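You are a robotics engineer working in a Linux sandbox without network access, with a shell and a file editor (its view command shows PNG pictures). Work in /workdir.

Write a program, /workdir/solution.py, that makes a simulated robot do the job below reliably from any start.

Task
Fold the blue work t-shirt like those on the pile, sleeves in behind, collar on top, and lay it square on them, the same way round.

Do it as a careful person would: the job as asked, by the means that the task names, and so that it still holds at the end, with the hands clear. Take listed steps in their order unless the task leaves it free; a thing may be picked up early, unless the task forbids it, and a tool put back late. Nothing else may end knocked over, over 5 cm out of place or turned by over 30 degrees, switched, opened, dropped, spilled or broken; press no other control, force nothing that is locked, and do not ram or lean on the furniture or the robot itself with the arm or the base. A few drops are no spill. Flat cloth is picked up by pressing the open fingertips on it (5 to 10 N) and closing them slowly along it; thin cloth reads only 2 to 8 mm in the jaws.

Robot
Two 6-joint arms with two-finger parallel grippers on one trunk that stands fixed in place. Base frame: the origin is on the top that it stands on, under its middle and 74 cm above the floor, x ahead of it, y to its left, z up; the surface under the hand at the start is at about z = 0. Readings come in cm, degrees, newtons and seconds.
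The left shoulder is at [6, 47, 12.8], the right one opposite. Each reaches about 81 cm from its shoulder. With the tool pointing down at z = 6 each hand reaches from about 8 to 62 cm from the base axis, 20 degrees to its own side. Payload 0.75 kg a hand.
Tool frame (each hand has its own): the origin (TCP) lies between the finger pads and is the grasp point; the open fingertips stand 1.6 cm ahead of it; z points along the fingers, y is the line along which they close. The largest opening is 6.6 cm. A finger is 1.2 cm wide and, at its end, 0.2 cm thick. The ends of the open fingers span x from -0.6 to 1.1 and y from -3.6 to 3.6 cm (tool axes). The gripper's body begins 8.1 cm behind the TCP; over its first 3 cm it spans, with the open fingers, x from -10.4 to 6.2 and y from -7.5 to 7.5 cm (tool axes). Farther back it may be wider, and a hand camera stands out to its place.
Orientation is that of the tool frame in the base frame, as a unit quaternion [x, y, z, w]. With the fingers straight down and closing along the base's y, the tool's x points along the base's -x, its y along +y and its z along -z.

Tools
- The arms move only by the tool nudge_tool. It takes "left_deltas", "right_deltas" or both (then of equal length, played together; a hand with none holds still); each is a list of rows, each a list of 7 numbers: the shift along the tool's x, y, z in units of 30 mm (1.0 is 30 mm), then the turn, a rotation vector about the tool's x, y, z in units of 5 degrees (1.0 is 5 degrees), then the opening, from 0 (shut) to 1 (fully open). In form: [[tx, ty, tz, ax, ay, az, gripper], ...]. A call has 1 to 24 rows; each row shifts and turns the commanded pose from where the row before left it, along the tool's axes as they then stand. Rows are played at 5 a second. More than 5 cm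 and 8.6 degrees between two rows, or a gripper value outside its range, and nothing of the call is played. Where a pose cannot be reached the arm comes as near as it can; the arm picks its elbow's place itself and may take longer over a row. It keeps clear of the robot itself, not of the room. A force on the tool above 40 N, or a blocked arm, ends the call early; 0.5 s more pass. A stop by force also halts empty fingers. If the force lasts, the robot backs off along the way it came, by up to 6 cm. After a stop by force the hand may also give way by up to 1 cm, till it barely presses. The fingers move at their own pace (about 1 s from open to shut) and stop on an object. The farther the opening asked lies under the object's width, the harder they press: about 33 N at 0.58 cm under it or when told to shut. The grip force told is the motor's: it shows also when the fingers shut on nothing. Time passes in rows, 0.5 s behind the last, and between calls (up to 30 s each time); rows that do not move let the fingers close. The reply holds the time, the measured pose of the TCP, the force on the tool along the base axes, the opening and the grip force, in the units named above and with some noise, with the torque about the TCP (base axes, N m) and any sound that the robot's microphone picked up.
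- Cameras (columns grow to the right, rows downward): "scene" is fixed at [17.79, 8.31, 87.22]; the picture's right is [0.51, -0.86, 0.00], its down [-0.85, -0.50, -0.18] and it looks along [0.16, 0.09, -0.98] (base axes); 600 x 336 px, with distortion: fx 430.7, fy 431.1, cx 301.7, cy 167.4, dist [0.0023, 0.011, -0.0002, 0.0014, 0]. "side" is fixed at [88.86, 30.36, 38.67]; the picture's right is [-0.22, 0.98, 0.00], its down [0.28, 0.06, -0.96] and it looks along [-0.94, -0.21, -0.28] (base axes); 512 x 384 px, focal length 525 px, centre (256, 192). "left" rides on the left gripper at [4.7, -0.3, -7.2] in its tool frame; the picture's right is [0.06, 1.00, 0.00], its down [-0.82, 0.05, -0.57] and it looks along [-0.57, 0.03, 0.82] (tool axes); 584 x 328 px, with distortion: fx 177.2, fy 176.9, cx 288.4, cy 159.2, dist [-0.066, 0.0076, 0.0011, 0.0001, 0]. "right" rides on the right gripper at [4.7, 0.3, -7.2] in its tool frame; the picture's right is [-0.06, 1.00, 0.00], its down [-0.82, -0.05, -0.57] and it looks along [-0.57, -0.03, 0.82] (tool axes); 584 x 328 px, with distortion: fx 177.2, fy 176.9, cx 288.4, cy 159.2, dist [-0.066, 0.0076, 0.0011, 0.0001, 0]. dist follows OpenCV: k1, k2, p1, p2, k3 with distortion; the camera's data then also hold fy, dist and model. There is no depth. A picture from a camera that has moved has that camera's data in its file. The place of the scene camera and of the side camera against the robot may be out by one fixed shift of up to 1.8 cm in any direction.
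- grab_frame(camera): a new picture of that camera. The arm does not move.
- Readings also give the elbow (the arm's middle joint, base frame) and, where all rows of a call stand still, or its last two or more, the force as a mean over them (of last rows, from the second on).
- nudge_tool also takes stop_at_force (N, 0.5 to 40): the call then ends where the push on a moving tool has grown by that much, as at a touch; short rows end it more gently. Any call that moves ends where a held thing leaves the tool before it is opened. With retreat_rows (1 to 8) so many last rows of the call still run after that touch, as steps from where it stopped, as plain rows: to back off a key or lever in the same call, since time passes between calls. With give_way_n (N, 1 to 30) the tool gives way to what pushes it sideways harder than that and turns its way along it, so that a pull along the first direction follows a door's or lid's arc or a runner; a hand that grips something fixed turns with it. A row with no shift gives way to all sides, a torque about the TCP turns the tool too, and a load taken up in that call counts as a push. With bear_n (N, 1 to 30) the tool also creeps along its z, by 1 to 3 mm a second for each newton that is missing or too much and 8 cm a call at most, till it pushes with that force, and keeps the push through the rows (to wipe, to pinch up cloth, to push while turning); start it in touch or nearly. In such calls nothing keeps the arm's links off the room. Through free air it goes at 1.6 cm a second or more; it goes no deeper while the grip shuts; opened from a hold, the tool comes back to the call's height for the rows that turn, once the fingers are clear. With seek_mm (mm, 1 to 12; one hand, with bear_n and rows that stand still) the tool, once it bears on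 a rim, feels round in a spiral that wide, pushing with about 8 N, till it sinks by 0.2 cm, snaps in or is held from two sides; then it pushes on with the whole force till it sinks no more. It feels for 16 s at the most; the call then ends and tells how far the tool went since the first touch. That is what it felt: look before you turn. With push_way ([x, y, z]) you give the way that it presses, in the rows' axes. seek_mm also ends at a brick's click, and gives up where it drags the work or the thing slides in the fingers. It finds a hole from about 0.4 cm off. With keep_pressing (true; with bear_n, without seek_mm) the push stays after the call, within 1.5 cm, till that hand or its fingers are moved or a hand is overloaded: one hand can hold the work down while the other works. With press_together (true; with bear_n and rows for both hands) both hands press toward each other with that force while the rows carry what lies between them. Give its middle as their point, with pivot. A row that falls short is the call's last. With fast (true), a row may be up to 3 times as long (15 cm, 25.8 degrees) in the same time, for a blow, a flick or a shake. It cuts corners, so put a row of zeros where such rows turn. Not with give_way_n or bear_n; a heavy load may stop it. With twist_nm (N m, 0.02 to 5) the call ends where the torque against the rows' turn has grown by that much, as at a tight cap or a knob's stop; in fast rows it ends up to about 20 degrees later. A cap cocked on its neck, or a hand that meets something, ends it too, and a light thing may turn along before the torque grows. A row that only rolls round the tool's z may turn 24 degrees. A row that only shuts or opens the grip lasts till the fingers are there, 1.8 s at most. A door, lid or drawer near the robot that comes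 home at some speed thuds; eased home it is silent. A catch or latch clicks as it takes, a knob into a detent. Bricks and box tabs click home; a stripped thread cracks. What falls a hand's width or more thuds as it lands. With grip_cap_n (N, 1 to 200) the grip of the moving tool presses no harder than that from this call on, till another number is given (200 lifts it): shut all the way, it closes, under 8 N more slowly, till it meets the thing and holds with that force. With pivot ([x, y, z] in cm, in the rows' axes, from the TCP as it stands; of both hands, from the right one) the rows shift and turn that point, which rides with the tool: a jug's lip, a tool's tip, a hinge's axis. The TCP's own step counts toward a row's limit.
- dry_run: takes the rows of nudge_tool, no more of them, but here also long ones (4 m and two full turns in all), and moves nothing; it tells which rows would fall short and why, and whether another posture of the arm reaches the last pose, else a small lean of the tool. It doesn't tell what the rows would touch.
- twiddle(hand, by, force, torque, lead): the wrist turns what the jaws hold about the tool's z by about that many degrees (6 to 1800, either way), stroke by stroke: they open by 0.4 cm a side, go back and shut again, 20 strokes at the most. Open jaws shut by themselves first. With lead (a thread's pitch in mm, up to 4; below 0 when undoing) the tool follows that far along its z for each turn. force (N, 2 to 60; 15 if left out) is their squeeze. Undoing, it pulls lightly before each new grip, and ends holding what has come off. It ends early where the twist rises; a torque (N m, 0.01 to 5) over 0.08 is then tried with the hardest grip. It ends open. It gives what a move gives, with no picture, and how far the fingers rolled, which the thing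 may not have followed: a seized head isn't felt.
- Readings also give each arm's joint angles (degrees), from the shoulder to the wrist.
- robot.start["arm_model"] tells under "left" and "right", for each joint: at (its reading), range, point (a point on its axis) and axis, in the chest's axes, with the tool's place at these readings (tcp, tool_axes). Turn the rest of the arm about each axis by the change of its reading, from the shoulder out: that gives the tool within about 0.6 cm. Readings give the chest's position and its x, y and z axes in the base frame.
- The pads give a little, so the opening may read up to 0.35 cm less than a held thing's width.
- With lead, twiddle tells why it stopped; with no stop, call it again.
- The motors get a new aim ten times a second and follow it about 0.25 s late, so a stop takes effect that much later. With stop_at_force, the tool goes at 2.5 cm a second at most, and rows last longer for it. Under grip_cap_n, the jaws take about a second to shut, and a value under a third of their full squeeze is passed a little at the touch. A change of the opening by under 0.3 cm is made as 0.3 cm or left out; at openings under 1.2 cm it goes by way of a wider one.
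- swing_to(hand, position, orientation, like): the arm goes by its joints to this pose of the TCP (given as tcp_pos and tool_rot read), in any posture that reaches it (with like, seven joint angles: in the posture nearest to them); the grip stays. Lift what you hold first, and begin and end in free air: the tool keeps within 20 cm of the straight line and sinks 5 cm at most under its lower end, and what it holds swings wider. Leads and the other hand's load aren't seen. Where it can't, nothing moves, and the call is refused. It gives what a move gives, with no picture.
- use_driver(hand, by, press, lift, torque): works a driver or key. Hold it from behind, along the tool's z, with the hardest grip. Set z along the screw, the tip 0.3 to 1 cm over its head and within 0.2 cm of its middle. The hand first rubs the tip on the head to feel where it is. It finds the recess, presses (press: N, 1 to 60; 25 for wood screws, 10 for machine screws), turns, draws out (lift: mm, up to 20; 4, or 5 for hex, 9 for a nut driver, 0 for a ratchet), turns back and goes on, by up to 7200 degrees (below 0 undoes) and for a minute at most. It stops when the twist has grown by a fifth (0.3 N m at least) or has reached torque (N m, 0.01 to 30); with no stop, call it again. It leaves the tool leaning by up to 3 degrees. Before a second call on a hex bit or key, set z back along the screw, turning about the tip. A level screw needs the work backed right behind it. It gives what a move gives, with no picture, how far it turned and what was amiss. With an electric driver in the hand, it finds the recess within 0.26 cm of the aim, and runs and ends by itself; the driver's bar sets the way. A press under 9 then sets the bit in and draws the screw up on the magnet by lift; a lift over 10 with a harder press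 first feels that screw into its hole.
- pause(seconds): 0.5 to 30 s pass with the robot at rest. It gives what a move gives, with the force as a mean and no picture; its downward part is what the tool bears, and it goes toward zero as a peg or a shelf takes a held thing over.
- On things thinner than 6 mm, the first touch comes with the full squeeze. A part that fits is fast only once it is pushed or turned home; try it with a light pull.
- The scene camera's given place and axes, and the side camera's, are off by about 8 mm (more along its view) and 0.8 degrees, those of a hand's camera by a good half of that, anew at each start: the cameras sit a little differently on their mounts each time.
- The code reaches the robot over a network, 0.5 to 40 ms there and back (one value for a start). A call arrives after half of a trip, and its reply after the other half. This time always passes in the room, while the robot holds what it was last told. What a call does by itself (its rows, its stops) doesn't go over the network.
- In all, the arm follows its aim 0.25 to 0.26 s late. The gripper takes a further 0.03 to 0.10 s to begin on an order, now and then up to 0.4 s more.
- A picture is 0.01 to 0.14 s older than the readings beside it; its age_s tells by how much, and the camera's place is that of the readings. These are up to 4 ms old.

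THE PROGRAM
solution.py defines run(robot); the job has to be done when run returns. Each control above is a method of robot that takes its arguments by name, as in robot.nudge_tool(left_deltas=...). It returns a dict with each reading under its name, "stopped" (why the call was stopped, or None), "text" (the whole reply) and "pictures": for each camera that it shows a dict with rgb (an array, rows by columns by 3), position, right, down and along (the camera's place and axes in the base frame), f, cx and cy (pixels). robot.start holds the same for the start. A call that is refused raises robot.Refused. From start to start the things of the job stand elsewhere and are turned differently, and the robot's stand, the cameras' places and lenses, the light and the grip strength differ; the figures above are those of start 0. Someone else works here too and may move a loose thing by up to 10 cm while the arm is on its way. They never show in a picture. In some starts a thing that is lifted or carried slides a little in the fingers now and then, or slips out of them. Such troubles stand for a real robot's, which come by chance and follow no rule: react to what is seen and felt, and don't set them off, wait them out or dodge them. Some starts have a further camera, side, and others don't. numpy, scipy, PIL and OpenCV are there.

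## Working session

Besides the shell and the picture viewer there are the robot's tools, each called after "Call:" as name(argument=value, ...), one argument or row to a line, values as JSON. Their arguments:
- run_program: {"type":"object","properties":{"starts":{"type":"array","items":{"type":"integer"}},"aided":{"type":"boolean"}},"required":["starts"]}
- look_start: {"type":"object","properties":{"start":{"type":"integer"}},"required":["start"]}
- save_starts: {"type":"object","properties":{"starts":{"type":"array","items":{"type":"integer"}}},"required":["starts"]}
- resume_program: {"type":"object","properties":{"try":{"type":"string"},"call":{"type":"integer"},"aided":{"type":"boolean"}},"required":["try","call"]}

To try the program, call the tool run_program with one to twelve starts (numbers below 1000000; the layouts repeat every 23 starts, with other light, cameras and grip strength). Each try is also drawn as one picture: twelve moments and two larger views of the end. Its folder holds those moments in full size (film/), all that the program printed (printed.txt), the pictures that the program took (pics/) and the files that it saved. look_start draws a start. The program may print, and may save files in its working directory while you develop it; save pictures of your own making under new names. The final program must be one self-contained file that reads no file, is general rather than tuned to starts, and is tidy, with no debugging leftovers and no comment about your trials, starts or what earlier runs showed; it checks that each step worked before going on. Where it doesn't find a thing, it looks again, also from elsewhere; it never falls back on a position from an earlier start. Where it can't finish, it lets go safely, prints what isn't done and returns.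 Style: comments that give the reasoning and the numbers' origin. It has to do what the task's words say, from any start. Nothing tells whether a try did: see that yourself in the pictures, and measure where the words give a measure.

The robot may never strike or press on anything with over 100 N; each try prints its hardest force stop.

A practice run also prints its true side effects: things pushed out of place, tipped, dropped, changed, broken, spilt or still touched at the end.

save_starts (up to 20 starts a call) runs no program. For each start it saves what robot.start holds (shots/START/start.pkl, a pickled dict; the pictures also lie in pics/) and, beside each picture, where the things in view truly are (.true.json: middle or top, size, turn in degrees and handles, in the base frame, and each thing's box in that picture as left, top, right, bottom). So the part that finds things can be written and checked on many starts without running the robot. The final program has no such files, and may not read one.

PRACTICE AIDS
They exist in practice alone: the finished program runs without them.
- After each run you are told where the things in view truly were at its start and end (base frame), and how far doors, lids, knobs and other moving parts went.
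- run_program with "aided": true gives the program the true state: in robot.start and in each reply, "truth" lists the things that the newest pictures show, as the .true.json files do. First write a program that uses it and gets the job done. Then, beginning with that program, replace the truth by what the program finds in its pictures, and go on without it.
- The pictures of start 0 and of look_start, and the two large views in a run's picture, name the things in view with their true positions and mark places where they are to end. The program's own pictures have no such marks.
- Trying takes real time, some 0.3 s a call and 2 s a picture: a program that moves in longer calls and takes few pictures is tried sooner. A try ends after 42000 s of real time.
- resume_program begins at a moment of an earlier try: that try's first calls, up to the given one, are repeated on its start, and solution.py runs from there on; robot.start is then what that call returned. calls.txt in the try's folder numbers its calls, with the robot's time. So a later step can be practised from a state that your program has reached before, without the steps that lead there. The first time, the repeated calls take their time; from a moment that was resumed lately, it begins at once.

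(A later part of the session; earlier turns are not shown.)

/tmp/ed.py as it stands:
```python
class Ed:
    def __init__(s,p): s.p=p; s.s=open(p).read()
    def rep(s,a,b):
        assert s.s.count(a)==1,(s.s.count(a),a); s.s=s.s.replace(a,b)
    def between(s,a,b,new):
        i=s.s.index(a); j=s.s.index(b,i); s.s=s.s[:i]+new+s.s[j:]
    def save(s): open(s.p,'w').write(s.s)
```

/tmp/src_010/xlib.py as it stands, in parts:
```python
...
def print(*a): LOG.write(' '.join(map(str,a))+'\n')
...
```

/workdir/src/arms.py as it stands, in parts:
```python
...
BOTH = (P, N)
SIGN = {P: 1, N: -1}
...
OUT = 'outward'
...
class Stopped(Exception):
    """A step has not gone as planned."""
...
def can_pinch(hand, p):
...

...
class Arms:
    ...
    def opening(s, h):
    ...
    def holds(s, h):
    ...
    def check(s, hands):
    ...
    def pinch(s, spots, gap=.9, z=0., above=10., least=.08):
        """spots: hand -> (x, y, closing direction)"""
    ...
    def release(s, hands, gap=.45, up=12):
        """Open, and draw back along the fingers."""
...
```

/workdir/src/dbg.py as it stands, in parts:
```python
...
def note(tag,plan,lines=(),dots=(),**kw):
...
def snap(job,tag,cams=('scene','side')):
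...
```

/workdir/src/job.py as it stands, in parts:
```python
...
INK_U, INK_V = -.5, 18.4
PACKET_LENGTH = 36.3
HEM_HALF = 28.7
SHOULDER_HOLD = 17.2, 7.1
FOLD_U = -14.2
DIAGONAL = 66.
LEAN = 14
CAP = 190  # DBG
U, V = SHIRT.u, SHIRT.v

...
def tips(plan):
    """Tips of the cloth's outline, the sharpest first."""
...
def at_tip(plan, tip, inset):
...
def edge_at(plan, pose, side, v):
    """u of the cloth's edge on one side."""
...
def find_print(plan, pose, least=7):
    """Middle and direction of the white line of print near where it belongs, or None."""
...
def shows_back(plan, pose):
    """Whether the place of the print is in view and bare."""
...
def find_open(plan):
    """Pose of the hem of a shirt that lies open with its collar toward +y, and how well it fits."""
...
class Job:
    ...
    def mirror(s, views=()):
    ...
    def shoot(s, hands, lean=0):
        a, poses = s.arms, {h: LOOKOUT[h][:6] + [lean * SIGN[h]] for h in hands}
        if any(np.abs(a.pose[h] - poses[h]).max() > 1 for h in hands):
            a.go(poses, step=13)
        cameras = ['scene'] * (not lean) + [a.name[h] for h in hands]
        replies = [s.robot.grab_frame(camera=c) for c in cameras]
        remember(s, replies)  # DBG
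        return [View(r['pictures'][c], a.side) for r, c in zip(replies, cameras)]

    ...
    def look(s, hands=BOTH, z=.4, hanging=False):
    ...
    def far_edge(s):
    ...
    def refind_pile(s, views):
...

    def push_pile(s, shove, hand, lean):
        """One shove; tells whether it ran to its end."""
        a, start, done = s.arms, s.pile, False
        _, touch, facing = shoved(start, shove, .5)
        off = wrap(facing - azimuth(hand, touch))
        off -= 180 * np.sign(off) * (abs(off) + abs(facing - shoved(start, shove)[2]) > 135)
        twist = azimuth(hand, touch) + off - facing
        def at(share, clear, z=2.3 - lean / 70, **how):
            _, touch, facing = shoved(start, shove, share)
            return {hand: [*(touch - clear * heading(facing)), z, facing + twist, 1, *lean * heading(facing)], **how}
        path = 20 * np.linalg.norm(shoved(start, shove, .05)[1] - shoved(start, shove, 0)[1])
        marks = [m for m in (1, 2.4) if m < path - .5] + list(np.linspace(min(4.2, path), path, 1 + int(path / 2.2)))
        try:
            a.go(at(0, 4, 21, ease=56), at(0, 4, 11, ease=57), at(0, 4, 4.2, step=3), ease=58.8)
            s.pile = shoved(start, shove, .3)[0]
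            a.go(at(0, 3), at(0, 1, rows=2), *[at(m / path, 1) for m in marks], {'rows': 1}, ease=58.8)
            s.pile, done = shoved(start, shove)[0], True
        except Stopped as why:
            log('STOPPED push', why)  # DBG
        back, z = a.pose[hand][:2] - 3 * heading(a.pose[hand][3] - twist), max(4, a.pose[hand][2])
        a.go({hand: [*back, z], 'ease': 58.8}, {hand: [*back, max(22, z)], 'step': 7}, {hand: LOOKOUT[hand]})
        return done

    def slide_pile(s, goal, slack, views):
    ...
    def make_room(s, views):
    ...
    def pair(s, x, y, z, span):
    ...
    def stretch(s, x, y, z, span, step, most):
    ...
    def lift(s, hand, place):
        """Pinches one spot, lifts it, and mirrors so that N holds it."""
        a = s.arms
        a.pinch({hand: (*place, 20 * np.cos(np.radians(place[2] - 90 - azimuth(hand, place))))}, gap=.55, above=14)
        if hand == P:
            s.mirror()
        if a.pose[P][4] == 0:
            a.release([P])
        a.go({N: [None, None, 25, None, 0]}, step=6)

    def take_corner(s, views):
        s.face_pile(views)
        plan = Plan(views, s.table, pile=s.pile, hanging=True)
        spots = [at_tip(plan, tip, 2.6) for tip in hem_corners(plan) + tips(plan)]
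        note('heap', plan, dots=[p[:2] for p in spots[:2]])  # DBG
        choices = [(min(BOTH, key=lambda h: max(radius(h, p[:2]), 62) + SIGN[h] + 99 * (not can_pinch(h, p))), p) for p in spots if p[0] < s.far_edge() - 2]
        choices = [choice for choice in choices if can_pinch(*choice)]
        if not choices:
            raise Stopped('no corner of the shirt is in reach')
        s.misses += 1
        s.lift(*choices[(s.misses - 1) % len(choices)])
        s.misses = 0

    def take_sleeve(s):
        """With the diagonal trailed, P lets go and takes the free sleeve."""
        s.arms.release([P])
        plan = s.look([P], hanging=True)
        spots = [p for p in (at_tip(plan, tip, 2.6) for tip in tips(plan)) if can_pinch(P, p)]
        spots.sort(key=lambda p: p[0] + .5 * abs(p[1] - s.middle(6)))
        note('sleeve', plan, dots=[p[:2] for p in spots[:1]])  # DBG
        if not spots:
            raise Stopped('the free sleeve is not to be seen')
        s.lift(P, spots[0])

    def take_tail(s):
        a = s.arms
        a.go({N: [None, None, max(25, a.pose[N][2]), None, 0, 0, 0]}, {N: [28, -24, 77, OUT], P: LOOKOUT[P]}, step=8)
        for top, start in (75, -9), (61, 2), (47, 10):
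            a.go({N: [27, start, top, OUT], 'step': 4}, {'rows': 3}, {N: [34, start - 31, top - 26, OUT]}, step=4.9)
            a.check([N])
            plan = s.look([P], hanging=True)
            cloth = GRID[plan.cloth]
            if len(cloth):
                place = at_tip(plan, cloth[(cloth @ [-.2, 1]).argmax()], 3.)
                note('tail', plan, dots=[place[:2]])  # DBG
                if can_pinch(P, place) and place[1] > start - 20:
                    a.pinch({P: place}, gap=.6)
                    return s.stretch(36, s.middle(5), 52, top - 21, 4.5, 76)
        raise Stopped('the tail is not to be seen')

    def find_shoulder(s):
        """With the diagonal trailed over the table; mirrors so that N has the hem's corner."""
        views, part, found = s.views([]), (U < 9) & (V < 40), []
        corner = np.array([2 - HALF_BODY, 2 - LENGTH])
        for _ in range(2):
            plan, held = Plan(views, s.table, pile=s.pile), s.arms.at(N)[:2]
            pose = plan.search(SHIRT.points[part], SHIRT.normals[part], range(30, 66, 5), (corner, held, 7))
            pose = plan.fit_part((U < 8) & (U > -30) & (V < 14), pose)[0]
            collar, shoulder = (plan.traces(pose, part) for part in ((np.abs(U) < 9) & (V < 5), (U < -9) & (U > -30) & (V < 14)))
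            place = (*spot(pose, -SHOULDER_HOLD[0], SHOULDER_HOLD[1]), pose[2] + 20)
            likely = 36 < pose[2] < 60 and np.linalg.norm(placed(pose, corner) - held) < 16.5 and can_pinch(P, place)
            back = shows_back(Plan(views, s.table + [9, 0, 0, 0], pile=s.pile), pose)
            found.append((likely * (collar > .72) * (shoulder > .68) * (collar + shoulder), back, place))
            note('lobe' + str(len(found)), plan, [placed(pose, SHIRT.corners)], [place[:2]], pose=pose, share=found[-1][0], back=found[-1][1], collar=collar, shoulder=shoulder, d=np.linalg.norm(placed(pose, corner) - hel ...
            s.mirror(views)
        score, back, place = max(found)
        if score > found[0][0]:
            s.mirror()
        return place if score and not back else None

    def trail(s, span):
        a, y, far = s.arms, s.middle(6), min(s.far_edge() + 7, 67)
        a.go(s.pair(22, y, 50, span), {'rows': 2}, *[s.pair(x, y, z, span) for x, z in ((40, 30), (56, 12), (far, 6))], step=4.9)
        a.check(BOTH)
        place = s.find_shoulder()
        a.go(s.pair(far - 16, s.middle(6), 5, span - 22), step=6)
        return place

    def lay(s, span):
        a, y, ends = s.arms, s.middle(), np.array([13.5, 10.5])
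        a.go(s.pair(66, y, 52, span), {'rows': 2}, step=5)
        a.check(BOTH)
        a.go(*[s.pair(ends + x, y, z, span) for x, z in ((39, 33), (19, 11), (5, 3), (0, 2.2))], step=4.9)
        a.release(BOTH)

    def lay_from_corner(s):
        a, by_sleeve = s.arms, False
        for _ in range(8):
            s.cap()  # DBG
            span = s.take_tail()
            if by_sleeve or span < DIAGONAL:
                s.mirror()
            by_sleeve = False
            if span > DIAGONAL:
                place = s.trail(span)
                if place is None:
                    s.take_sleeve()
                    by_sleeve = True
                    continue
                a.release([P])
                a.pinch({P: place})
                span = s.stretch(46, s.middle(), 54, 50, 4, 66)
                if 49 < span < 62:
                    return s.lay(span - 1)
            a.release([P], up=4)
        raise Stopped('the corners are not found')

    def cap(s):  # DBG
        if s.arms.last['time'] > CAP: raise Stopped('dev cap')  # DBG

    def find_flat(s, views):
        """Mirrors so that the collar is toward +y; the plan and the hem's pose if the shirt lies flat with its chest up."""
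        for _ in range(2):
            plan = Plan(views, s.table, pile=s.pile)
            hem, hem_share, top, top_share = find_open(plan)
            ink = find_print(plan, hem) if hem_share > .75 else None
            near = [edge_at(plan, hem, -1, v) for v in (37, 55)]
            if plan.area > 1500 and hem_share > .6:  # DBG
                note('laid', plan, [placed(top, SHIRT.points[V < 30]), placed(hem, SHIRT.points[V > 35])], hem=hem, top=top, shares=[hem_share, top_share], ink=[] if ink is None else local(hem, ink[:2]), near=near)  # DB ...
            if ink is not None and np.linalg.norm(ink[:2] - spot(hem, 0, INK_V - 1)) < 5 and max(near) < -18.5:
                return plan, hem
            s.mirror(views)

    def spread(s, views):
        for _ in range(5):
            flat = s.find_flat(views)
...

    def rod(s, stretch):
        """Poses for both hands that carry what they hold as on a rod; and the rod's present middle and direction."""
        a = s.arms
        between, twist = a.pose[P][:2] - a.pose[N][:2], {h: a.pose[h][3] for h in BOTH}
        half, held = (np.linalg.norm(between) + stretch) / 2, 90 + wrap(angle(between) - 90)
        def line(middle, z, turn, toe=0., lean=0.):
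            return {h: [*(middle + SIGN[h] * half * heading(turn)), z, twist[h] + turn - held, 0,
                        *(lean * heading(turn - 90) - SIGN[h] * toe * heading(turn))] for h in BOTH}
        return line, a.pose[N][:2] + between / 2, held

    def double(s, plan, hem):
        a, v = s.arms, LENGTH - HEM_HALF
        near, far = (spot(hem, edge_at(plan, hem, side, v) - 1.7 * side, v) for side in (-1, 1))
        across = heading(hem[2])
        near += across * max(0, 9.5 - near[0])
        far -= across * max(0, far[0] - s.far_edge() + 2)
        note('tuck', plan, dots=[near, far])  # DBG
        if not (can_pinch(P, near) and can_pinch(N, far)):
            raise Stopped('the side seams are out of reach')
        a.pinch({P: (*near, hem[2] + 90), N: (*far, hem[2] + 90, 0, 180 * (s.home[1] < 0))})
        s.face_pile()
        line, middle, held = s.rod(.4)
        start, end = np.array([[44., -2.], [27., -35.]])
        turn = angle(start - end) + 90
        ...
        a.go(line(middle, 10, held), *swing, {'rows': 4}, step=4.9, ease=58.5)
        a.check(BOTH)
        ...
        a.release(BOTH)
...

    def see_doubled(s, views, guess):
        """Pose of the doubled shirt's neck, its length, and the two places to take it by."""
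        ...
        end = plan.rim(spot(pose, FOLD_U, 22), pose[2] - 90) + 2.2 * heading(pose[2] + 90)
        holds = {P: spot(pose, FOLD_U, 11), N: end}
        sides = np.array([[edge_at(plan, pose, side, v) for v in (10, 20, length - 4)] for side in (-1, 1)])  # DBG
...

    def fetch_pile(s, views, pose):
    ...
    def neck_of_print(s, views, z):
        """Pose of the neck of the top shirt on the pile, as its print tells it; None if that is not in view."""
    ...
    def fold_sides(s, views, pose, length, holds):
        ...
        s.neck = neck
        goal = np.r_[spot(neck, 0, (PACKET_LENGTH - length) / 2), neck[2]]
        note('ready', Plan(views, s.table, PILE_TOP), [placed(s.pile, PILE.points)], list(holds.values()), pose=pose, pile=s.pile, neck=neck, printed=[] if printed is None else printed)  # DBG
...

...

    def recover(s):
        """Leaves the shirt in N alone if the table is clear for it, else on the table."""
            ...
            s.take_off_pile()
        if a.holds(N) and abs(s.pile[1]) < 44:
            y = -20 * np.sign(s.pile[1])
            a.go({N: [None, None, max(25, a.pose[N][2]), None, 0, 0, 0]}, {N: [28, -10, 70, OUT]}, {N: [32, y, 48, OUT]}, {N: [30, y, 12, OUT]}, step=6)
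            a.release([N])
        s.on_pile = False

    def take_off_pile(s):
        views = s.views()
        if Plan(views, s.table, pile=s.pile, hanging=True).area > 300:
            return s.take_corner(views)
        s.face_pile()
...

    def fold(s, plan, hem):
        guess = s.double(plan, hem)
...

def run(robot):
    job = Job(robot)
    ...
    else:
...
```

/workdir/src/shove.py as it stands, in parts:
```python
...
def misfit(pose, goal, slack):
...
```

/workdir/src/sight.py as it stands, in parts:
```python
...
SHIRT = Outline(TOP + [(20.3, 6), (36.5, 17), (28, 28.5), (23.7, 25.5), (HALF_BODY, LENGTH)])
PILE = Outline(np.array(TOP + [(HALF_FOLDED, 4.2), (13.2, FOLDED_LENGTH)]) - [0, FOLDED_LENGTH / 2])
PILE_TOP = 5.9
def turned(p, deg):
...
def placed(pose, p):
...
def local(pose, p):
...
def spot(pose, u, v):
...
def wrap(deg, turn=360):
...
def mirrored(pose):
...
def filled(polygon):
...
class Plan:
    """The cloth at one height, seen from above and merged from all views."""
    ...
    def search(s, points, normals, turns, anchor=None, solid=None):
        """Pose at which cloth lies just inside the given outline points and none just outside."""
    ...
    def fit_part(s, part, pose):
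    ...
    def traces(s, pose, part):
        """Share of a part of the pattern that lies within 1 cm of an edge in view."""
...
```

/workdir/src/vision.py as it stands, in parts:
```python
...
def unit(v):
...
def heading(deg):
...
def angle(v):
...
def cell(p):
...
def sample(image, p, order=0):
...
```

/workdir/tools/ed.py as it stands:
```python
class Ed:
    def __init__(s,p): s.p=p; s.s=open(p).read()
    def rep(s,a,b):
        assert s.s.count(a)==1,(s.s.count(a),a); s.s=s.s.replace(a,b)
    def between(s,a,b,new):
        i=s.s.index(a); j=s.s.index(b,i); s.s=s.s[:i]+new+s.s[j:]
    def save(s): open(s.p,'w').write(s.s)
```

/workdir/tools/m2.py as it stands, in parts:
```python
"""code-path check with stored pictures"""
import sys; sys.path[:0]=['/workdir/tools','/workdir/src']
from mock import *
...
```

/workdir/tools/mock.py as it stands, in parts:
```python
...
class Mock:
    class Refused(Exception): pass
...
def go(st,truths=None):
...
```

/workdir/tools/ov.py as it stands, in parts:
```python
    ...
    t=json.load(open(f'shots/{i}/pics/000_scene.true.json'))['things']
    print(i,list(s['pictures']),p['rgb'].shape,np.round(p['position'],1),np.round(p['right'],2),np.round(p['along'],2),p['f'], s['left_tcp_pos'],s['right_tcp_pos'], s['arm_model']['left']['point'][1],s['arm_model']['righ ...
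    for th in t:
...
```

View /workdir/out/b.png

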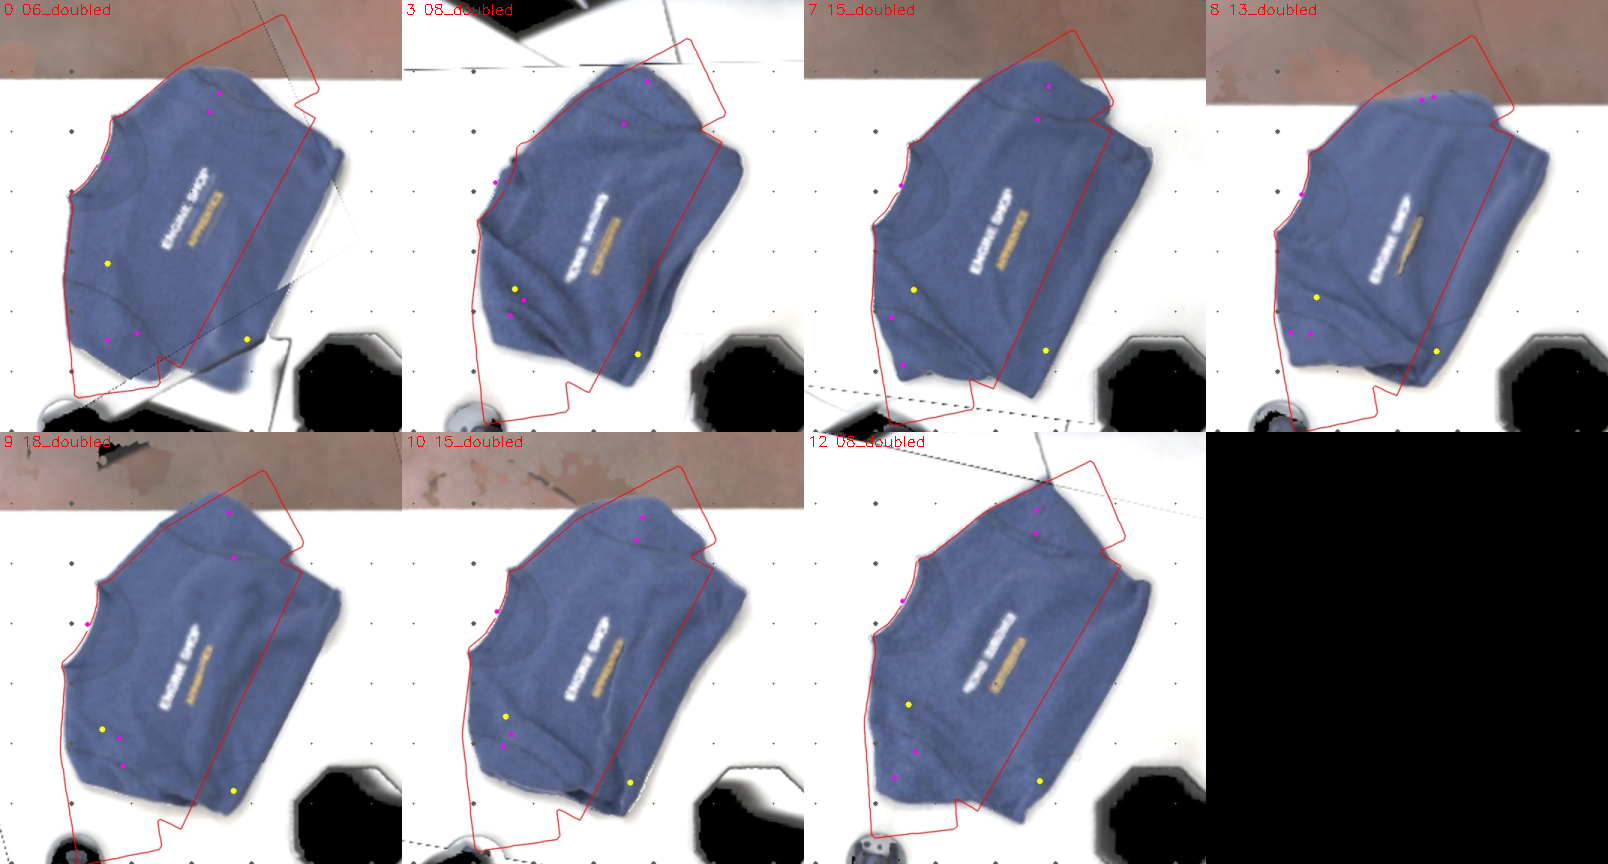

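View /workdir/out/a.png

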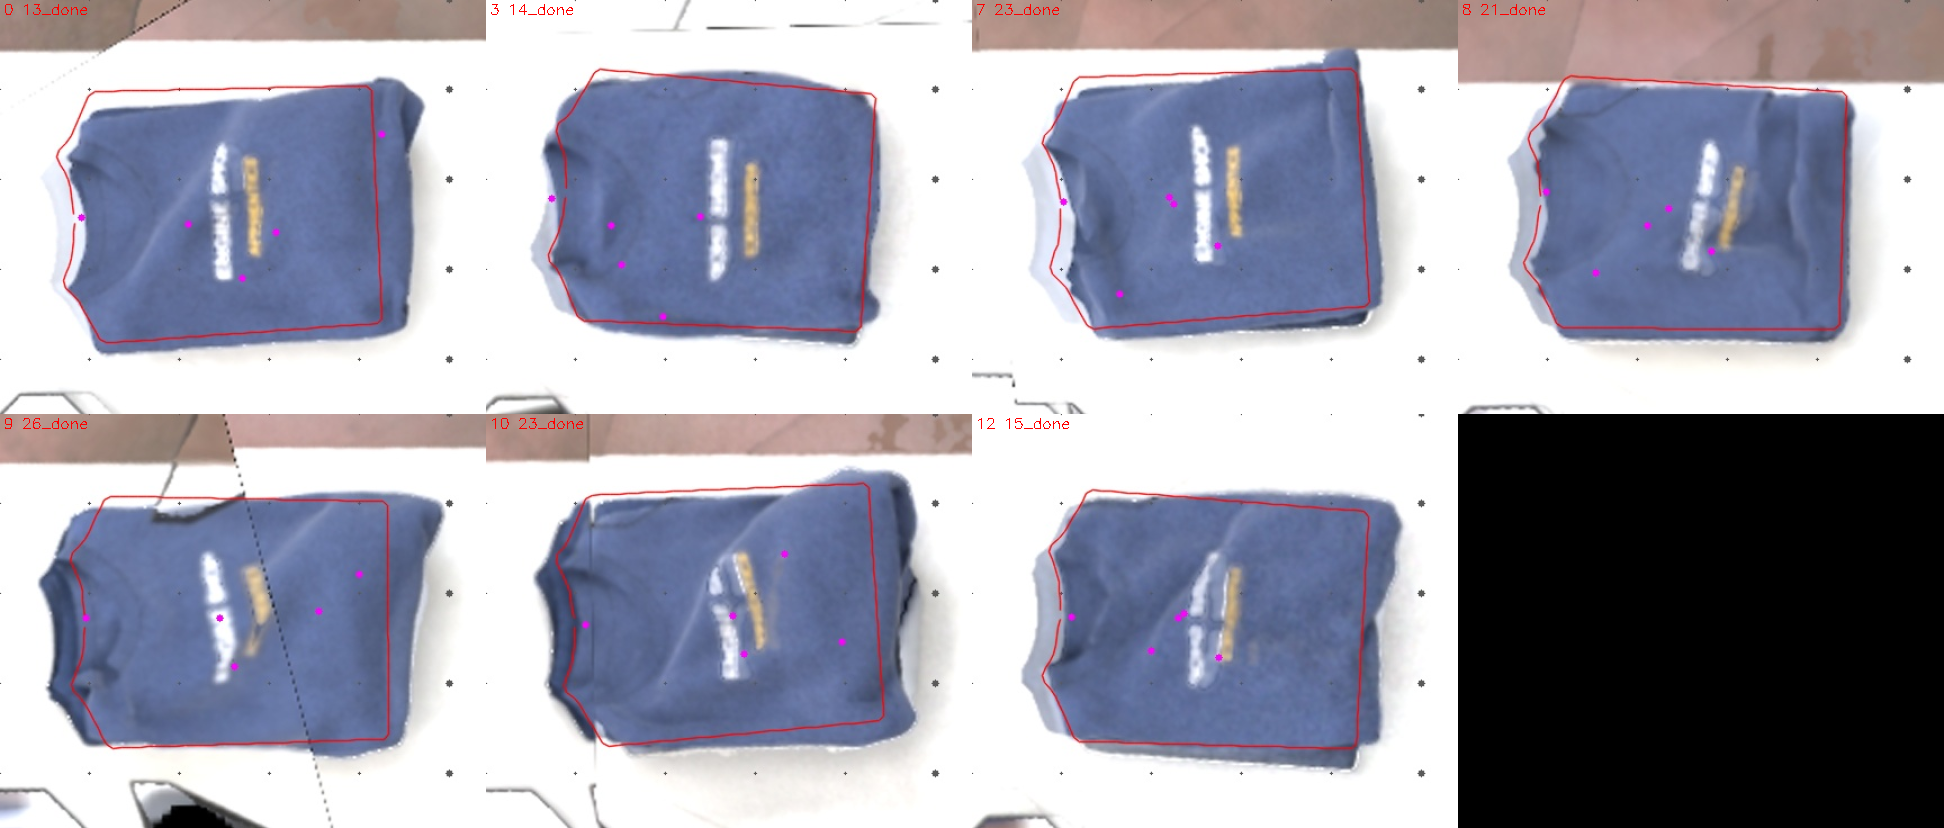

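```bash
cd /workdir && cat > /tmp/e.py <<'E'
import sys; sys.path.insert(0,'/workdir/tools')
from ed import Ed
e=Ed('/workdir/src/job.py')
e.rep("PACKET_LENGTH = 36.3\nHEM_HALF = 28.7\n","PACKET_LENGTH = 37.2\nHEM_HALF = 29.6\nFOUR_LAYERS = .53\nPATIENCE = 900\n")
e.rep("CAP = 190  # DBG\n","PATIENCE = 330  # DBG\n")
e.between("    def take_sleeve(s):","    def take_tail(s):",'''    def free_tip(s):
        """A place for P on the part of the trailed shirt that lies nearest to the robot, or None."""
        plan = s.look([P], hanging=True)
        spots = [(p[0] + .5 * abs(p[1] - s.middle(6)) + 2 * rank, p) for rank, p in enumerate(at_tip(plan, tip, 2.6) for tip in tips(plan)) if can_pinch(P, p)]
        note('sleeve', plan, dots=[min(spots)[1][:2]] if spots else [])  # DBG
        return min(spots)[1] if spots else None

''')
e.between("    def find_shoulder(s):","    def lay(s, span):",'''    def find_shoulder(s):
        """With the diagonal trailed over the table; mirrors so that N has the hem's corner."""
        views, part, found = s.views([]), (U < 9) & (V < 40), []
        corner = np.array([2 - HALF_BODY, 2 - LENGTH])
        for _ in range(2):
            plan, held = Plan(views, s.table, pile=s.pile), s.arms.at(N)[:2]
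            pose = plan.search(SHIRT.points[part], SHIRT.normals[part], range(30, 66, 5), (corner, held, 7))
            pose = plan.fit_part((U < 8) & (U > -30) & (V < 14), pose)[0]
            collar, shoulder = (plan.traces(pose, part) for part in ((np.abs(U) < 9) & (V < 5), (U < -9) & (U > -30) & (V < 14)))
            back = shows_back(Plan(views, s.table + [9, 0, 0, 0], pile=s.pile), pose)
            places = [(*spot(pose, -u, .68 * u - 5.2), pose[2] + 34) for u in (32, 28, 24) if back]
            places = [p for p in places if sample(plan.distance, [p])[0] < -1] + [(*spot(pose, -SHOULDER_HOLD[0], SHOULDER_HOLD[1]), pose[2] + 20)]
            place = next((p for p in places if can_pinch(P, p)), None)
            likely = 36 < pose[2] < 60 and np.linalg.norm(placed(pose, corner) - held) < 16.5 and place is not None
            found.append((likely * (collar > .72) * (shoulder > .68) * (collar + shoulder), place, back))
            note('lobe' + str(len(found)), plan, [placed(pose, SHIRT.corners)], [place[:2]] if place else [], pose=pose, share=found[-1][0], back=back, collar=collar, shoulder=shoulder, d=np.linalg.norm(placed(pose, corner) - held))  # DBG
            s.mirror(views)
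        score, place, back = max(found, key=lambda f: f[0])
        if score > found[0][0]:
            s.mirror()
        return (place, not back) if score else (None, False)

    def trail(s, span):
        a, y, far = s.arms, s.middle(6), min(s.far_edge() + 7, 67)
        a.go(s.pair(22, y, 50, span), {'rows': 2}, *[s.pair(x, y, z, span) for x, z in ((40, 30), (56, 12), (far, 6))], step=4.9)
        a.check(BOTH)
        found = s.find_shoulder()
        a.go(*[s.pair(far - back, s.middle(6), z, span - slack) for back, z, slack in ((8, 13, 2), (18, 14, 4), (19, 5, 20))], step=6)
        a.release([P])
        return found

''')
e.between("    def lay_from_corner(s):","    def rod(s, stretch):",'''    def lay_from_corner(s):
        a, by_sleeve, stale = s.arms, False, False
        while True:
            s.mind_time()
            span = s.take_tail()
            if span < DIAGONAL or stale:
                a.release([N], up=4)
                s.mirror()
                by_sleeve = stale = False
                continue
            if by_sleeve:
                s.mirror()
            place, on_chest = s.trail(span)
            if on_chest:
                a.pinch({P: place})
                span = s.stretch(46, s.middle(), 54, 50, 4, 66)
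                if 49 < span < 64.7:
                    return s.lay(span - 1)
                a.release([P], up=4)
                by_sleeve = False
            else:
                place = place or s.free_tip()
                by_sleeve, stale = place is not None, place is None
                if by_sleeve:
                    s.lift(P, place)

    def mind_time(s):
        if s.arms.last['time'] > PATIENCE:
            raise Stopped('the shirt has not come to lie flat in time')

    def find_flat(s, views):
        """If the shirt lies open: its plan and its hem's pose, mirrored so that the collar is toward +y."""
        for _ in range(2):
            plan = Plan(views, s.table, pile=s.pile)
            hem, hem_share, top, top_share = find_open(plan)
            if plan.area > 1500 and hem_share > .6:  # DBG
                ink = find_print(plan, hem); note('laid', plan, [placed(top, SHIRT.points[V < 30]), placed(hem, SHIRT.points[V > 35])], hem=hem, top=top, shares=[hem_share, top_share], ink=[] if ink is None else local(hem, ink[:2]), near=[edge_at(plan, hem, -1, v) for v in (37, 55)])  # DBG
            if plan.area > 2000 and hem_share > .75:
                return plan, hem
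            s.mirror(views)
        return None, None

    def spread(s, views):
        while True:
            plan, hem = s.find_flat(views)
            corner = None
            if plan:
                ink = find_print(plan, hem)
                wide = max(edge_at(plan, hem, -1, v) for v in (37, 55)) < -18.5
                if wide and ink is not None and np.linalg.norm(ink[:2] - spot(hem, 0, INK_V - 1)) < 5:
                    return plan, hem
                side = 1 if ink is None else -1
                corner = (*spot(hem, edge_at(plan, hem, side, LENGTH - 4) - 2 * side, LENGTH - 2.5), hem[2] + 45 * side)
            s.mind_time()
            if corner and can_pinch(N, corner) and corner[0] < s.far_edge() - 2 and not s.misses:
                s.misses += 1
                s.lift(N, corner)
            else:
                s.take_corner(views)
            s.misses = 0
            s.lay_from_corner()
            views = s.views()

''')
e.rep("        s.lift(*choices[(s.misses - 1) % len(choices)])\n        s.misses = 0\n","        s.lift(*choices[(s.misses - 1) % len(choices)])\n")
e.between("        line, middle, held = s.rod(.4)","    def see_doubled(",'''        line, middle, held = s.rod()
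        start, end = np.array([[44., 3.], [27., -35.]])
        turn = angle(start - end) + 90
        swing = [line(middle + (start - middle) * k, 43, held + (turn - held) * k, 2) for k in np.linspace(0, 1, 3 + int(abs(turn - held) / 12))]
        a.go(line(middle, 10, held, 1), *swing, {'rows': 4}, step=4.9, ease=58.5)
        a.check(BOTH)
        snap(s, 'hang', ('scene', 'side'))  # DBG
        way = (0, 40, 2), (9, 26, 2), (24, 13, 2), (33, 5.5, 1.5), (36.5, 3.2, 1), (41.5, 3, .5)
        a.go(*[line(start + d * unit(end - start), z, turn, stretch) for d, z, stretch in way], {'rows': 1}, step=4, ease=58.5)
        a.release(BOTH)
        return np.r_[start + 3.5 * unit(end - start), turn - 180]

''')
e.between("    def rod(s, stretch):","    def double(",'''    def rod(s):
        """Poses for both hands that carry what they hold as on a rod; and the rod's present middle and direction."""
        a = s.arms
        between, twist = a.pose[P][:2] - a.pose[N][:2], {h: a.pose[h][3] for h in BOTH}
        length, held = np.linalg.norm(between), 90 + wrap(angle(between) - 90)
        def line(middle, z, turn, stretch, toe=0., lean=0.):
            return {h: [*(middle + SIGN[h] * (length + stretch) / 2 * heading(turn)), z, twist[h] + turn - held, 0,
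                        *(lean * heading(turn - 90) - SIGN[h] * toe * heading(turn))] for h in BOTH}
        return line, a.pose[N][:2] + between / 2, held

''')
e.rep("holds = {P: spot(pose, FOLD_U, 11), N: end}","holds = {P: spot(pose, FOLD_U, 12.5), N: end}")
e.between("        goal = np.r_[spot(neck, 0, (PACKET","    def recover(s):",'''        goal = np.r_[spot(neck, 0, (FOLDED_LENGTH - length) / 2), neck[2]]
        note('ready', Plan(views, s.table, PILE_TOP), [placed(s.pile, PILE.points)], list(holds.values()), pose=pose, pile=s.pile, neck=neck, printed=[] if printed is None else printed)  # DBG
        a.pinch({P: (*holds[P], pose[2], 12), N: (*holds[N], pose[2])}, gap=.95, z=.1, least=.26)
        for lower in (3, 6):
            if a.opening(P) < FOUR_LAYERS:
                a.release([P], up=3)
                a.pinch({P: (*(holds[P] + lower * heading(pose[2] - 90)), pose[2], 12)}, gap=.95, z=-.1, above=4, least=.26)
        s.lay_on_pile(pose, goal)

    def lay_on_pile(s, pose, goal):
        a = s.arms
        line, middle, held = s.rod()
        turn, v = held + wrap(goal[2] - pose[2]), -local(pose, middle)[1]
        def over(w, z, lean=0.):
            return line(spot(goal, 0, v) + w * heading(turn - 90), PILE_TOP + z, turn, .8, 8, lean)
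        lifted = [line(middle + out * heading(held - 90), z, held, .8, 8) for out, z in ((0, 10), (9, 40), (10, 56))]
        s.on_pile = True
        a.go(*lifted, over(-7.3, 51), {'rows': 4}, step=4.5, ease=58.5)
        a.check(BOTH)
        snap(s, 'above')  # DBG
        a.go(over(13, 33), {'rows': 1}, step=3.5, ease=58.5)
        snap(s, 'reverse')  # DBG
        a.go(over(3, 23, 10), over(-3.3, 11.5, 25), over(-9.2, 5, 32), over(-13.2, 2.8, 32), {'rows': 1}, step=3.5, ease=58.5)
        snap(s, 'down')  # DBG
        a.release(BOTH)

    def flaw(s, views):
        """What is wrong with the shirt as it lies on the pile, or None."""
        hull, neck = Plan(views, s.table, PILE_TOP + 1.5, hanging=True), s.neck_of_print(views, PILE_TOP + 2.5)
        outline = local(np.r_[spot(s.neck, 0, FOLDED_LENGTH / 2), s.neck[2]], GRID[hull.cloth])
        beyond = np.percentile(outline @ SIDES.T, 99.8, axis=0) - [14.3, 14.3, 18.6, 18.6] if len(outline) else np.full(4, 99)
        note('done', hull, [placed(s.pile, PILE.points)], pile=s.pile, neck=[] if neck is None else [*local(s.neck, neck[:2]), neck[2] - s.neck[2]], beyond=beyond)  # DBG
        snap(s, 'end', ('side',))  # DBG
        if neck is None:
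            return 'the chest is not on top'
        if misfit(neck, s.neck, [3.2, 3.2, 11]) > 1:
            return 'the collar is not over the one below'
        if beyond.max() > 2.6:
            return 'the shirt sticks out over the pile'

''')
e.between("    def fold(s, plan, hem):","def run(robot):",'''    def fold(s, views):
        """From any state of the table to the shirt on the pile; tells what is wrong with it there."""
        guess = s.double(*s.spread(s.make_room(views)))
        views = s.views()
        first = s.see_doubled(views, guess)
        views = s.fetch_pile(views, first[0])
        again = s.see_doubled(views, first[0])
        s.fold_sides(views, *(again if np.linalg.norm(again[2][N] - first[2][N]) > 2.5 else first))
        return s.flaw(s.views())

    def begin_again(s):
        s.recover()
        if s.arms.holds(N):
            s.lay_from_corner()
        views = s.views()
        s.refind_pile(views)
        return views

    def let_go(s):
        """Lays down over the table whatever a hand still holds."""
        a = s.arms
        if any(a.holds(h) for h in BOTH):
            s.recover()
        if a.holds(N):
            s.put_down()

''')
e.between("        if a.holds(N) and abs(s.pile[1]) < 44:","    def take_off_pile(s):",'''        if a.holds(N) and abs(s.pile[1]) < 44:
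            s.put_down()
        s.on_pile = False

    def put_down(s):
        a, y = s.arms, -20 * np.sign(s.pile[1])
        a.go({N: [None, None, max(25, a.pose[N][2]), None, 0, 0, 0]}, {N: [28, -10, 72, OUT]}, {N: [32, y, 55, OUT]}, {N: [30, y, 12, OUT]}, step=6)
        a.release([N])

''')
i=e.s.index("def run(robot):")
e.s=e.s[:i]+'''def attempt(step, *arguments):
    """Runs a step; gives its result and, if it broke off, the reason."""
    try:
        return step(*arguments), None
    except (Stopped, ValueError) as why:
        log('STOPPED', why, '' if isinstance(why, Stopped) else __import__('traceback').format_exc())  # DBG
        return None, str(why)

def insist(step, *arguments):
    for _ in range(3):
        result, trouble = attempt(step, *arguments)
        if not trouble:
            break
    return result, trouble

def run(robot):
    job = Job(robot)
    views, trouble = insist(job.survey)
    if trouble:
        return print('Not begun:', trouble)
    for again in range(25):
        flaw, trouble = attempt(lambda: job.fold(job.begin_again() if again else views))
        if flaw: log('STOPPED flaw', flaw)  # DBG
        if not (flaw or trouble) or job.arms.last['time'] > PATIENCE - 150 * bool(flaw):
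            break
    if trouble and job.arms.last['time'] > PATIENCE: return  # DBG
    insist(job.let_go)
    if flaw or trouble:
        print('The shirt is not folded neatly on the pile:', flaw or trouble)
    trouble = insist(lambda: job.slide_pile(job.home, [2.3, 2.3, 14], job.views()))[1]
    if trouble:
        print('The pile is not back in its place:', trouble)
    snap(job, 'final', ('scene', 'side', 'left', 'right'))  # DBG
'''
e.save()
E
python3 /tmp/e.py && python3 -c "
import sys,os; os.chdir('/tmp'); sys.path.insert(0,'/workdir/src'); import job" && cat tools/m2.py && ls shots | head -30 && ls shots/0 shots/0/pics
```

```text
"""code-path check with stored pictures"""
import sys; sys.path[:0]=['/workdir/tools','/workdir/src']
from mock import *
d='/tmp/mock_start1'; os.system(f'rm -rf {d}; mkdir -p {d}'); os.chdir(d)
from rp import pic,looks
import job as J
from job import *
J.CAP=9999
A=looks('020','12'); print([(k,l['tag'],l['side']) for k,l in enumerate(A)])
class M(Mock):
    cur=A[0]
    def grab_frame(s,camera):
        if camera=='side': raise s.Refused('no')
        if s.q and camera not in s.cur['files'] or s.q and camera in s.used: s.cur=s.q.pop(0); s.used=set()
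        s.used.add(camera)
        return {'pictures':{camera:pic(s.cur['files'][camera])},'truth':s.truth}
    def show(s,*ks): s.cur=A[ks[0]]; s.q=[A[k] for k in ks[1:]]; s.used=set()
for other in (0,1):
    r=M(12); r.show(0,1); j=Job(r); v=j.survey()
    if j.arms.side!=A[6]['side']: j.mirror()
    j.pile=A[6]['pile'].copy(); r.show(6); v=j.views()
    plan,hem=j.spread(v)
    if other: j.home[1]*=-1
    log('DOUBLE',other); g=j.double(plan,hem)
    if other: break
    r.show(13); v=j.views(); j.pile=np.array([37.3,29,0.]); j.refind_pile(v); f=j.see_doubled(v,np.array([33.6,9,-5])); j.fold_sides(v,*f); r.show(17); j.inspect(); j.recover()
    log('front'); j.pile=A[6]['pile'].copy(); r.show(4); j.arms.pose[N][4]=0; j.arms.pose[P][4]=0; j.arms.go(j.pair(36,-5,52,74)); r.show(5); print(j.trail(74)); r.show(6); j.take_sleeve(); j.recover(); r.show(3); j.pile=A[3]['pile'].copy()
    if j.arms.side!=A[3]['side']: j.arms.swap(); j.scene.mirror(); j.table=j.table[[0,1,3,2]]; j.home=mirrored(j.home)
    j.take_corner(j.views())
0
1
10
11
12
13
14
15
16
17
18
19
2
20
21
22
3
4
5
6
7
8
9
shots/0:
pics
start.pkl

shots/0/pics:
000_left.json
000_left.png
000_left.true.json
000_right.json
000_right.png
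000_right.true.json
000_scene.json
000_scene.png
000_scene.true.json
000_side.json
000_side.png
000_side.true.json
```

```bash
cd /workdir && cat > /tmp/e.py <<'E'
import sys; sys.path.insert(0,'/workdir/tools')
from ed import Ed
e=Ed('/workdir/src/job.py')
e.rep("""        a.go(over(3, 23, 10), over(-3.3, 11.5, 25), over(-9.2, 5, 32), over(-13.2, 2.8, 32), {'rows': 1}, step=3.5, ease=58.5)
""","""        try:
            a.go(over(3, 23, 10), over(-3.3, 11.5, 25), over(-9.2, 5, 32), over(-13.2, 2.8, 32), {'rows': 1}, step=3.5, ease=58.5)
        except Stopped as why:
            log('STOPPED down', why)  # DBG
            if max(a.pose[h][2] for h in BOTH) > PILE_TOP + 6:
                raise
""")
e.rep("np.array([[44., 3.], [27., -35.]])","np.array([[43., 3.], [27., -35.]])")
e.rep("""        if hand == P:
            s.mirror()
        if a.pose[P][4] == 0:""","""        s.misses = 0
        if hand == P:
            s.mirror()
        if a.pose[P][4] == 0:""")
e.rep("            s.misses = 0\n            s.lay_from_corner()","            s.lay_from_corner()")
e.rep("            a.go(poses, step=13)\n","            a.go(*[{h: [None, None, 18]} for h in hands if a.pose[h][2] < 9], poses, step=13)\n")
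e.save()
E
python3 /tmp/e.py; cat tools/mock.py; cat tools/rp.py | head -30; python3 -m pyflakes src/job.py 2>&1 | grep -v "may be undefined" | head
```

```text
"""kinematic stand-in, to catch coding errors only"""
import sys,os,pickle,json,numpy as np,importlib.util
from scipy.spatial.transform import Rotation as Rot
class Mock:
    class Refused(Exception): pass
    def __init__(s,st,truths=None):
        s.start=pickle.load(open(f'/workdir/shots/{st}/start.pkl','rb')); s.s={k:v for k,v in s.start.items() if k!='pictures'}
        s.truth=json.load(open(f'/workdir/shots/{st}/pics/000_scene.true.json'))['things']; s.start['truth']=s.truth; s.truths=truths or {}; s.k=0
    def nudge_tool(s,left_deltas=None,right_deltas=None,fast=False,**kw):
        s.s=dict(s.s)
        for h,rows in(('left',left_deltas),('right',right_deltas)):
            if not rows: continue
            assert len(rows)<=24
            p=np.array(s.s[h+'_tcp_pos']); R=Rot.from_quat(s.s[h+'_tool_rot'])
            for r in rows:
                r=np.array(r); m=3 if fast else 1
                assert np.linalg.norm(r[:3])*3<=5*m and np.linalg.norm(r[3:6])*5<=8.6*m and 0<=r[6]<=1,r
                p=p+R.apply(r[:3]*3); R=R*Rot.from_rotvec(np.radians(r[3:6]*5))
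            s.s[h+'_tcp_pos']=p.tolist(); s.s[h+'_tool_rot']=R.as_quat().tolist(); s.s[h+'_opening']=max(.25,round(r[6]*6.6,2)); n=len(rows)
        s.s['time']=round(s.s['time']+.2*n+.5,1); s.s['stopped']=None; s.s['text']='time'
        return s.s
    def grab_frame(s,camera):
        if camera=='scene':
            s.k+=1
            if s.k in s.truths: [t for t in s.truth if t['name'].startswith('blue')][0].update(s.truths[s.k])
        return {'pictures':{camera:s.start['pictures'][camera]},'truth':s.truth}
def go(st,truths=None):
    d=f'/tmp/mock_start{st}'; os.system(f'rm -rf {d}; mkdir -p {d}'); os.chdir(d)
    sp=importlib.util.spec_from_file_location('sol','/workdir/solution.py'); m=importlib.util.module_from_spec(sp); sp.loader.exec_module(m)
    m.run(Mock(st%23,truths))
"""replay of a look: Plan from saved pictures"""
import sys,json; sys.path[:0]=['/workdir/tools','/workdir/src']
from lk import looks
from sight import *
def pic(f):
    d=json.load(open(f[:-4]+'.json')); d=d.get('camera',d) if isinstance(d.get('camera'),dict) else d
    d['rgb']=cv2.imread(f)[:,:,::-1]; return d
def views_of(run,st,k,L=None):
    L=L or looks(run,st); l0,l=L[0],L[k]
    V0=[View(pic(f),l0['side']) for f in l0['files'].values()]
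    register(V0,np.array([SCENE_SPREAD]+[HAND_SPREAD]*(len(V0)-1)))
    sc=V0[0]
    if l0['side']!=l['side']: sc.mirror()
    V=[View(pic(f),l['side']) for c,f in l['files'].items() if c!='side']
    V[0].pos,V[0].axes=sc.pos,sc.axes
    if len(V)>1: register(V[1:],np.array([HAND_SPREAD]*(len(V)-1)),l['table'])
    return V,l
def plan_of(run,st,k,L=None,**kw):
    V,l=views_of(run,st,k,L); kw.setdefault('pile',l['pile'])
    return Plan(V,l['table'],**kw),l
python3.13: No module named pyflakes
```

```bash
cd /workdir && cat > tools/syn.py <<'E'
"""scripted stand-in with rendered polygons: catches coding errors only.  syn.py START [module]"""
import sys,importlib.util; sys.path[:0]=['/workdir/tools','/workdir/src']
from mock import *
import cv2
st=int(sys.argv[1]); d=f'/tmp/syn_start{st}'; os.system(f'rm -rf {d}; mkdir -p {d}'); os.chdir(d)
sp=importlib.util.spec_from_file_location('sol',sys.argv[2] if len(sys.argv)>2 else '/workdir/src/job.py'); J=importlib.util.module_from_spec(sp); sp.loader.exec_module(J)
import sight as S
J.PATIENCE=2000
class W: pile=None; shirt=None; ink=None; z=.4; job=None
def inside(poly,p):
    m=S.filled(poly).astype(np.uint8); q=S.cell(p).astype(np.float32)[...,::-1].copy(); return cv2.remap(m,q,None,cv2.INTER_NEAREST)>0
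def bar(pose,v): return S.placed(pose,np.array([[-8,-v-.9],[7,-v-.9],[7,-v+.9],[-8,-v+.9]]))
class M(Mock):
    def grab_frame(s,camera):
        if camera=='side': raise s.Refused('no')
        p=dict(s.start['pictures'][camera])
        if camera!='scene':
            R0=Rot.from_quat(s.start[camera+'_tool_rot']); R=Rot.from_quat(s.s[camera+'_tool_rot'])*R0.inv()
            p['position']=R.apply(np.array(p['position'])-s.start[camera+'_tcp_pos'])+s.s[camera+'_tcp_pos']
            for k in('right','down','along'): p[k]=R.apply(np.array(p[k]))
        h,w=p['rgb'].shape[:2]; K=np.array([[p['f'],0,p['cx']],[0,p.get('fy',p['f']),p['cy']],[0,0,1.]])
        xy=cv2.undistortPoints(np.mgrid[:h,:w][::-1].transpose(1,2,0).reshape(-1,1,2).astype(float),K,np.array(p.get('dist',[0]*5),float)).reshape(h,w,2)
        r=np.dstack([xy,np.ones((h,w))])@np.array([p['right'],p['down'],p['along']]); o=np.array(p['position'])
        at=lambda z:o[:2]+r[...,:2]*((o[2]-z)/np.maximum(-r[...,2:],.02))
        im=np.zeros((h,w,3),np.uint8); im[:]=(110,75,60); g=at(0)
        im[(g[...,0]<W.far)&(g[...,0]>-15)&(abs(g[...,1])<80)]=(190,188,182)
        for c in S.PLATES: im[inside(c+11.04*S.heading(np.arange(22.5,360,45)),g)]=(35,35,35)
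        for z in (.6,2.4,4.2,5.6): im[inside(S.placed(W.pile,S.PILE.corners),at(z))]=(55,68,100)
        nk=np.r_[S.spot(W.pile,0,-17.7),W.pile[2]]
        im[inside(bar(nk,18.4),at(5.9))]=(200,200,200); im[inside(bar(nk,22),at(5.9))]=(190,150,60)
        if W.shirt is not None: im[inside(W.shirt,at(W.z))]=(55,68,100)
        if W.ink is not None: im[inside(W.ink,at(W.z))]=(200,200,200)
        p['rgb']=im; s.s['time']+=.1
        return {'pictures':{camera:p}}
r=M(st); t=[t for t in r.truth if t['name'].startswith('folded')][0]; W.pile=np.r_[t['centre'][:2],t['yaw']]; W.far=59.3 if W.pile[1]>0 else 73
def put(poly,ink=None,z=.4):
    m=[1,W.job.arms.side if W.job else 1]; W.shirt=None if poly is None else poly*m; W.ink=None if ink is None else ink*m; W.z=z
heap=lambda c:np.array(c)+S.heading(np.arange(0,360,45))*np.array([13,7]*4)[:,None]
put(heap([36,-15*np.sign(W.pile[1])]))
count={}
def hook(name,before=None,after=None):
    f=getattr(J.Job,name)
    def g(s,*a,**k):
        W.job=s; n=count[name]=count.get(name,0)+1; print(name,n,round(r.s['time']),end='; ',flush=True)
        if before: before(s,n)
        out=f(s,*a,**k)
        if after: after(s,n)
        return out
    setattr(J.Job,name,g)
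def pushed(s,n): W.pile=s.pile.copy() if s.arms.side>0 else S.mirrored(s.pile)
hook('push_pile',after=pushed)
hook('take_tail',before=lambda s,n:put(heap([30,-12])))
def lobe(s,n):
    pose=np.array([0,0,48.]); pose[:2]=s.arms.at('N')[:2]-S.turned([-21.5,-63],48)+[6,0]
    if n==1: put(heap([45,0]))
    elif n==2: put(None)
    else: put(S.placed(pose,S.SHIRT.corners),None if n==3 else bar(pose,18.4))
hook('find_shoulder',before=lobe)
def laid(s,n):
    pose=np.array([32,32,0.]); put(S.placed(pose,S.SHIRT.corners),None if n==1 else bar(pose,18.4))
hook('lay',after=laid)
def doubled(s,n):
    pose=np.array([41.5,0,-23.]); put(S.placed(pose,np.maximum(S.SHIRT.corners,[-99,-37.3])),bar(pose,18.4))
hook('double',after=doubled)
hook('lay_on_pile',after=lambda s,n:put(heap(s.pile[:2]+[6,-12]),None,7.4) if n==1 else put(None))
hook('put_down',after=lambda s,n:put(heap([30,-20*np.sign(s.pile[1])])))
for k in('free_tip','take_off_pile','recover','take_corner','flaw'): hook(k)
f0=J.Job.stretch
def stretch(s,x,y,z,span,step,most): f0(s,x,y,z,span,step,most); return 74 if most>70 else 58
J.Job.stretch=stretch
J.run(r); print('\nEND',r.s['time'],W.pile,t['centre'],t['yaw'])
E
(timeout 550 python3 tools/syn.py 1 2>&1 | tail -12 | cut -c1-2500) & (timeout 550 python3 tools/syn.py 2 2>&1 | tail -12 | cut -c1-2500); wait; grep -h -A6 STOPPED /tmp/syn_start?/log.txt | grep -v "^t=" | cut -c1-200 | head -30; grep -h clipped /tmp/syn_start?/log.txt | sort | uniq -c | sort -rn | head -20
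```

```text
push_pile 1 4; push_pile 2 14; take_corner 1 24; take_tail 1 29; find_shoulder 1 49; free_tip 1 53; take_tail 2 62; find_shoulder 2 82; free_tip 2 86; take_tail 3 87; take_tail 4 105; find_shoulder 3 125; take_tail 5 136; find_shoulder 4 156; lay 1 169; take_tail 6 184; find_shoulder 5 204; lay 2 217; double 1 226; push_pile 3 247; push_pile 4 254; push_pile 5 262; lay_on_pile 1 315; flaw 1 331; recover 1 331; take_off_pile 1 333; put_down 1 337; push_pile 6 347; push_pile 7 357; take_corner 2 365; take_tail 7 370; find_shoulder 6 390; lay 3 403; double 2 413; push_pile 8 430; push_pile 9 439; lay_on_pile 2 491; flaw 2 508; push_pile 10 508; push_pile 11 517; 
END 525.7000000000002 [  30.0103819   -14.86275413 -106.76619765] [30.1, -15.1, 4.9] -106.0
push_pile 1 3; take_corner 1 15; take_tail 1 20; find_shoulder 1 40; free_tip 1 44; take_tail 2 53; find_shoulder 2 74; free_tip 2 77; take_tail 3 79; take_tail 4 97; find_shoulder 3 116; take_tail 5 127; find_shoulder 4 148; lay 1 160; take_tail 6 176; find_shoulder 5 196; lay 2 208; double 1 218; push_pile 2 238; push_pile 3 249; push_pile 4 256; push_pile 5 265; lay_on_pile 1 315; flaw 1 331; recover 1 331; take_off_pile 1 333; put_down 1 337; push_pile 6 347; push_pile 7 355; push_pile 8 366; take_corner 2 379; take_tail 7 384; find_shoulder 6 404; lay 3 417; double 2 427; push_pile 9 444; push_pile 10 456; push_pile 11 465; push_pile 12 474; push_pile 13 482; lay_on_pile 2 531; flaw 2 547; push_pile 14 547; push_pile 15 554; push_pile 16 565; 
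END 574.3000000000002 [32.34775192 23.45904317 81.35594565] [33.1, 23.7, 4.9] 82.0
STOPPED flaw the shirt sticks out over the pile
  # slabs 1 []
   clipped N [32.0, 20.0, 55.0] [30.4, 15.9, 52.4]
--
STOPPED flaw the shirt sticks out over the pile
  # slabs -1 []
   clipped N [32.0, 20.0, 55.0] [30.4, 15.9, 52.4]
      2    clipped P [30.4, -14.9, 56.0] [30.1, -14.2, 55.5]
      2    clipped P [30.3, -14.9, 56.0] [30.0, -14.2, 55.5]
      2    clipped N [32.0, 20.0, 55.0] [30.4, 15.9, 52.4]
```

```bash
cd /workdir && cat solution.py && grep -n "PATIENCE =" src/job.py && rm -rf bak/src_023 && cp -r src bak/src_023
```

```text
import sys; sys.path.insert(0,'/workdir/src')
from job import *
9:PATIENCE = 900
14:PATIENCE = 330  # DBG
```

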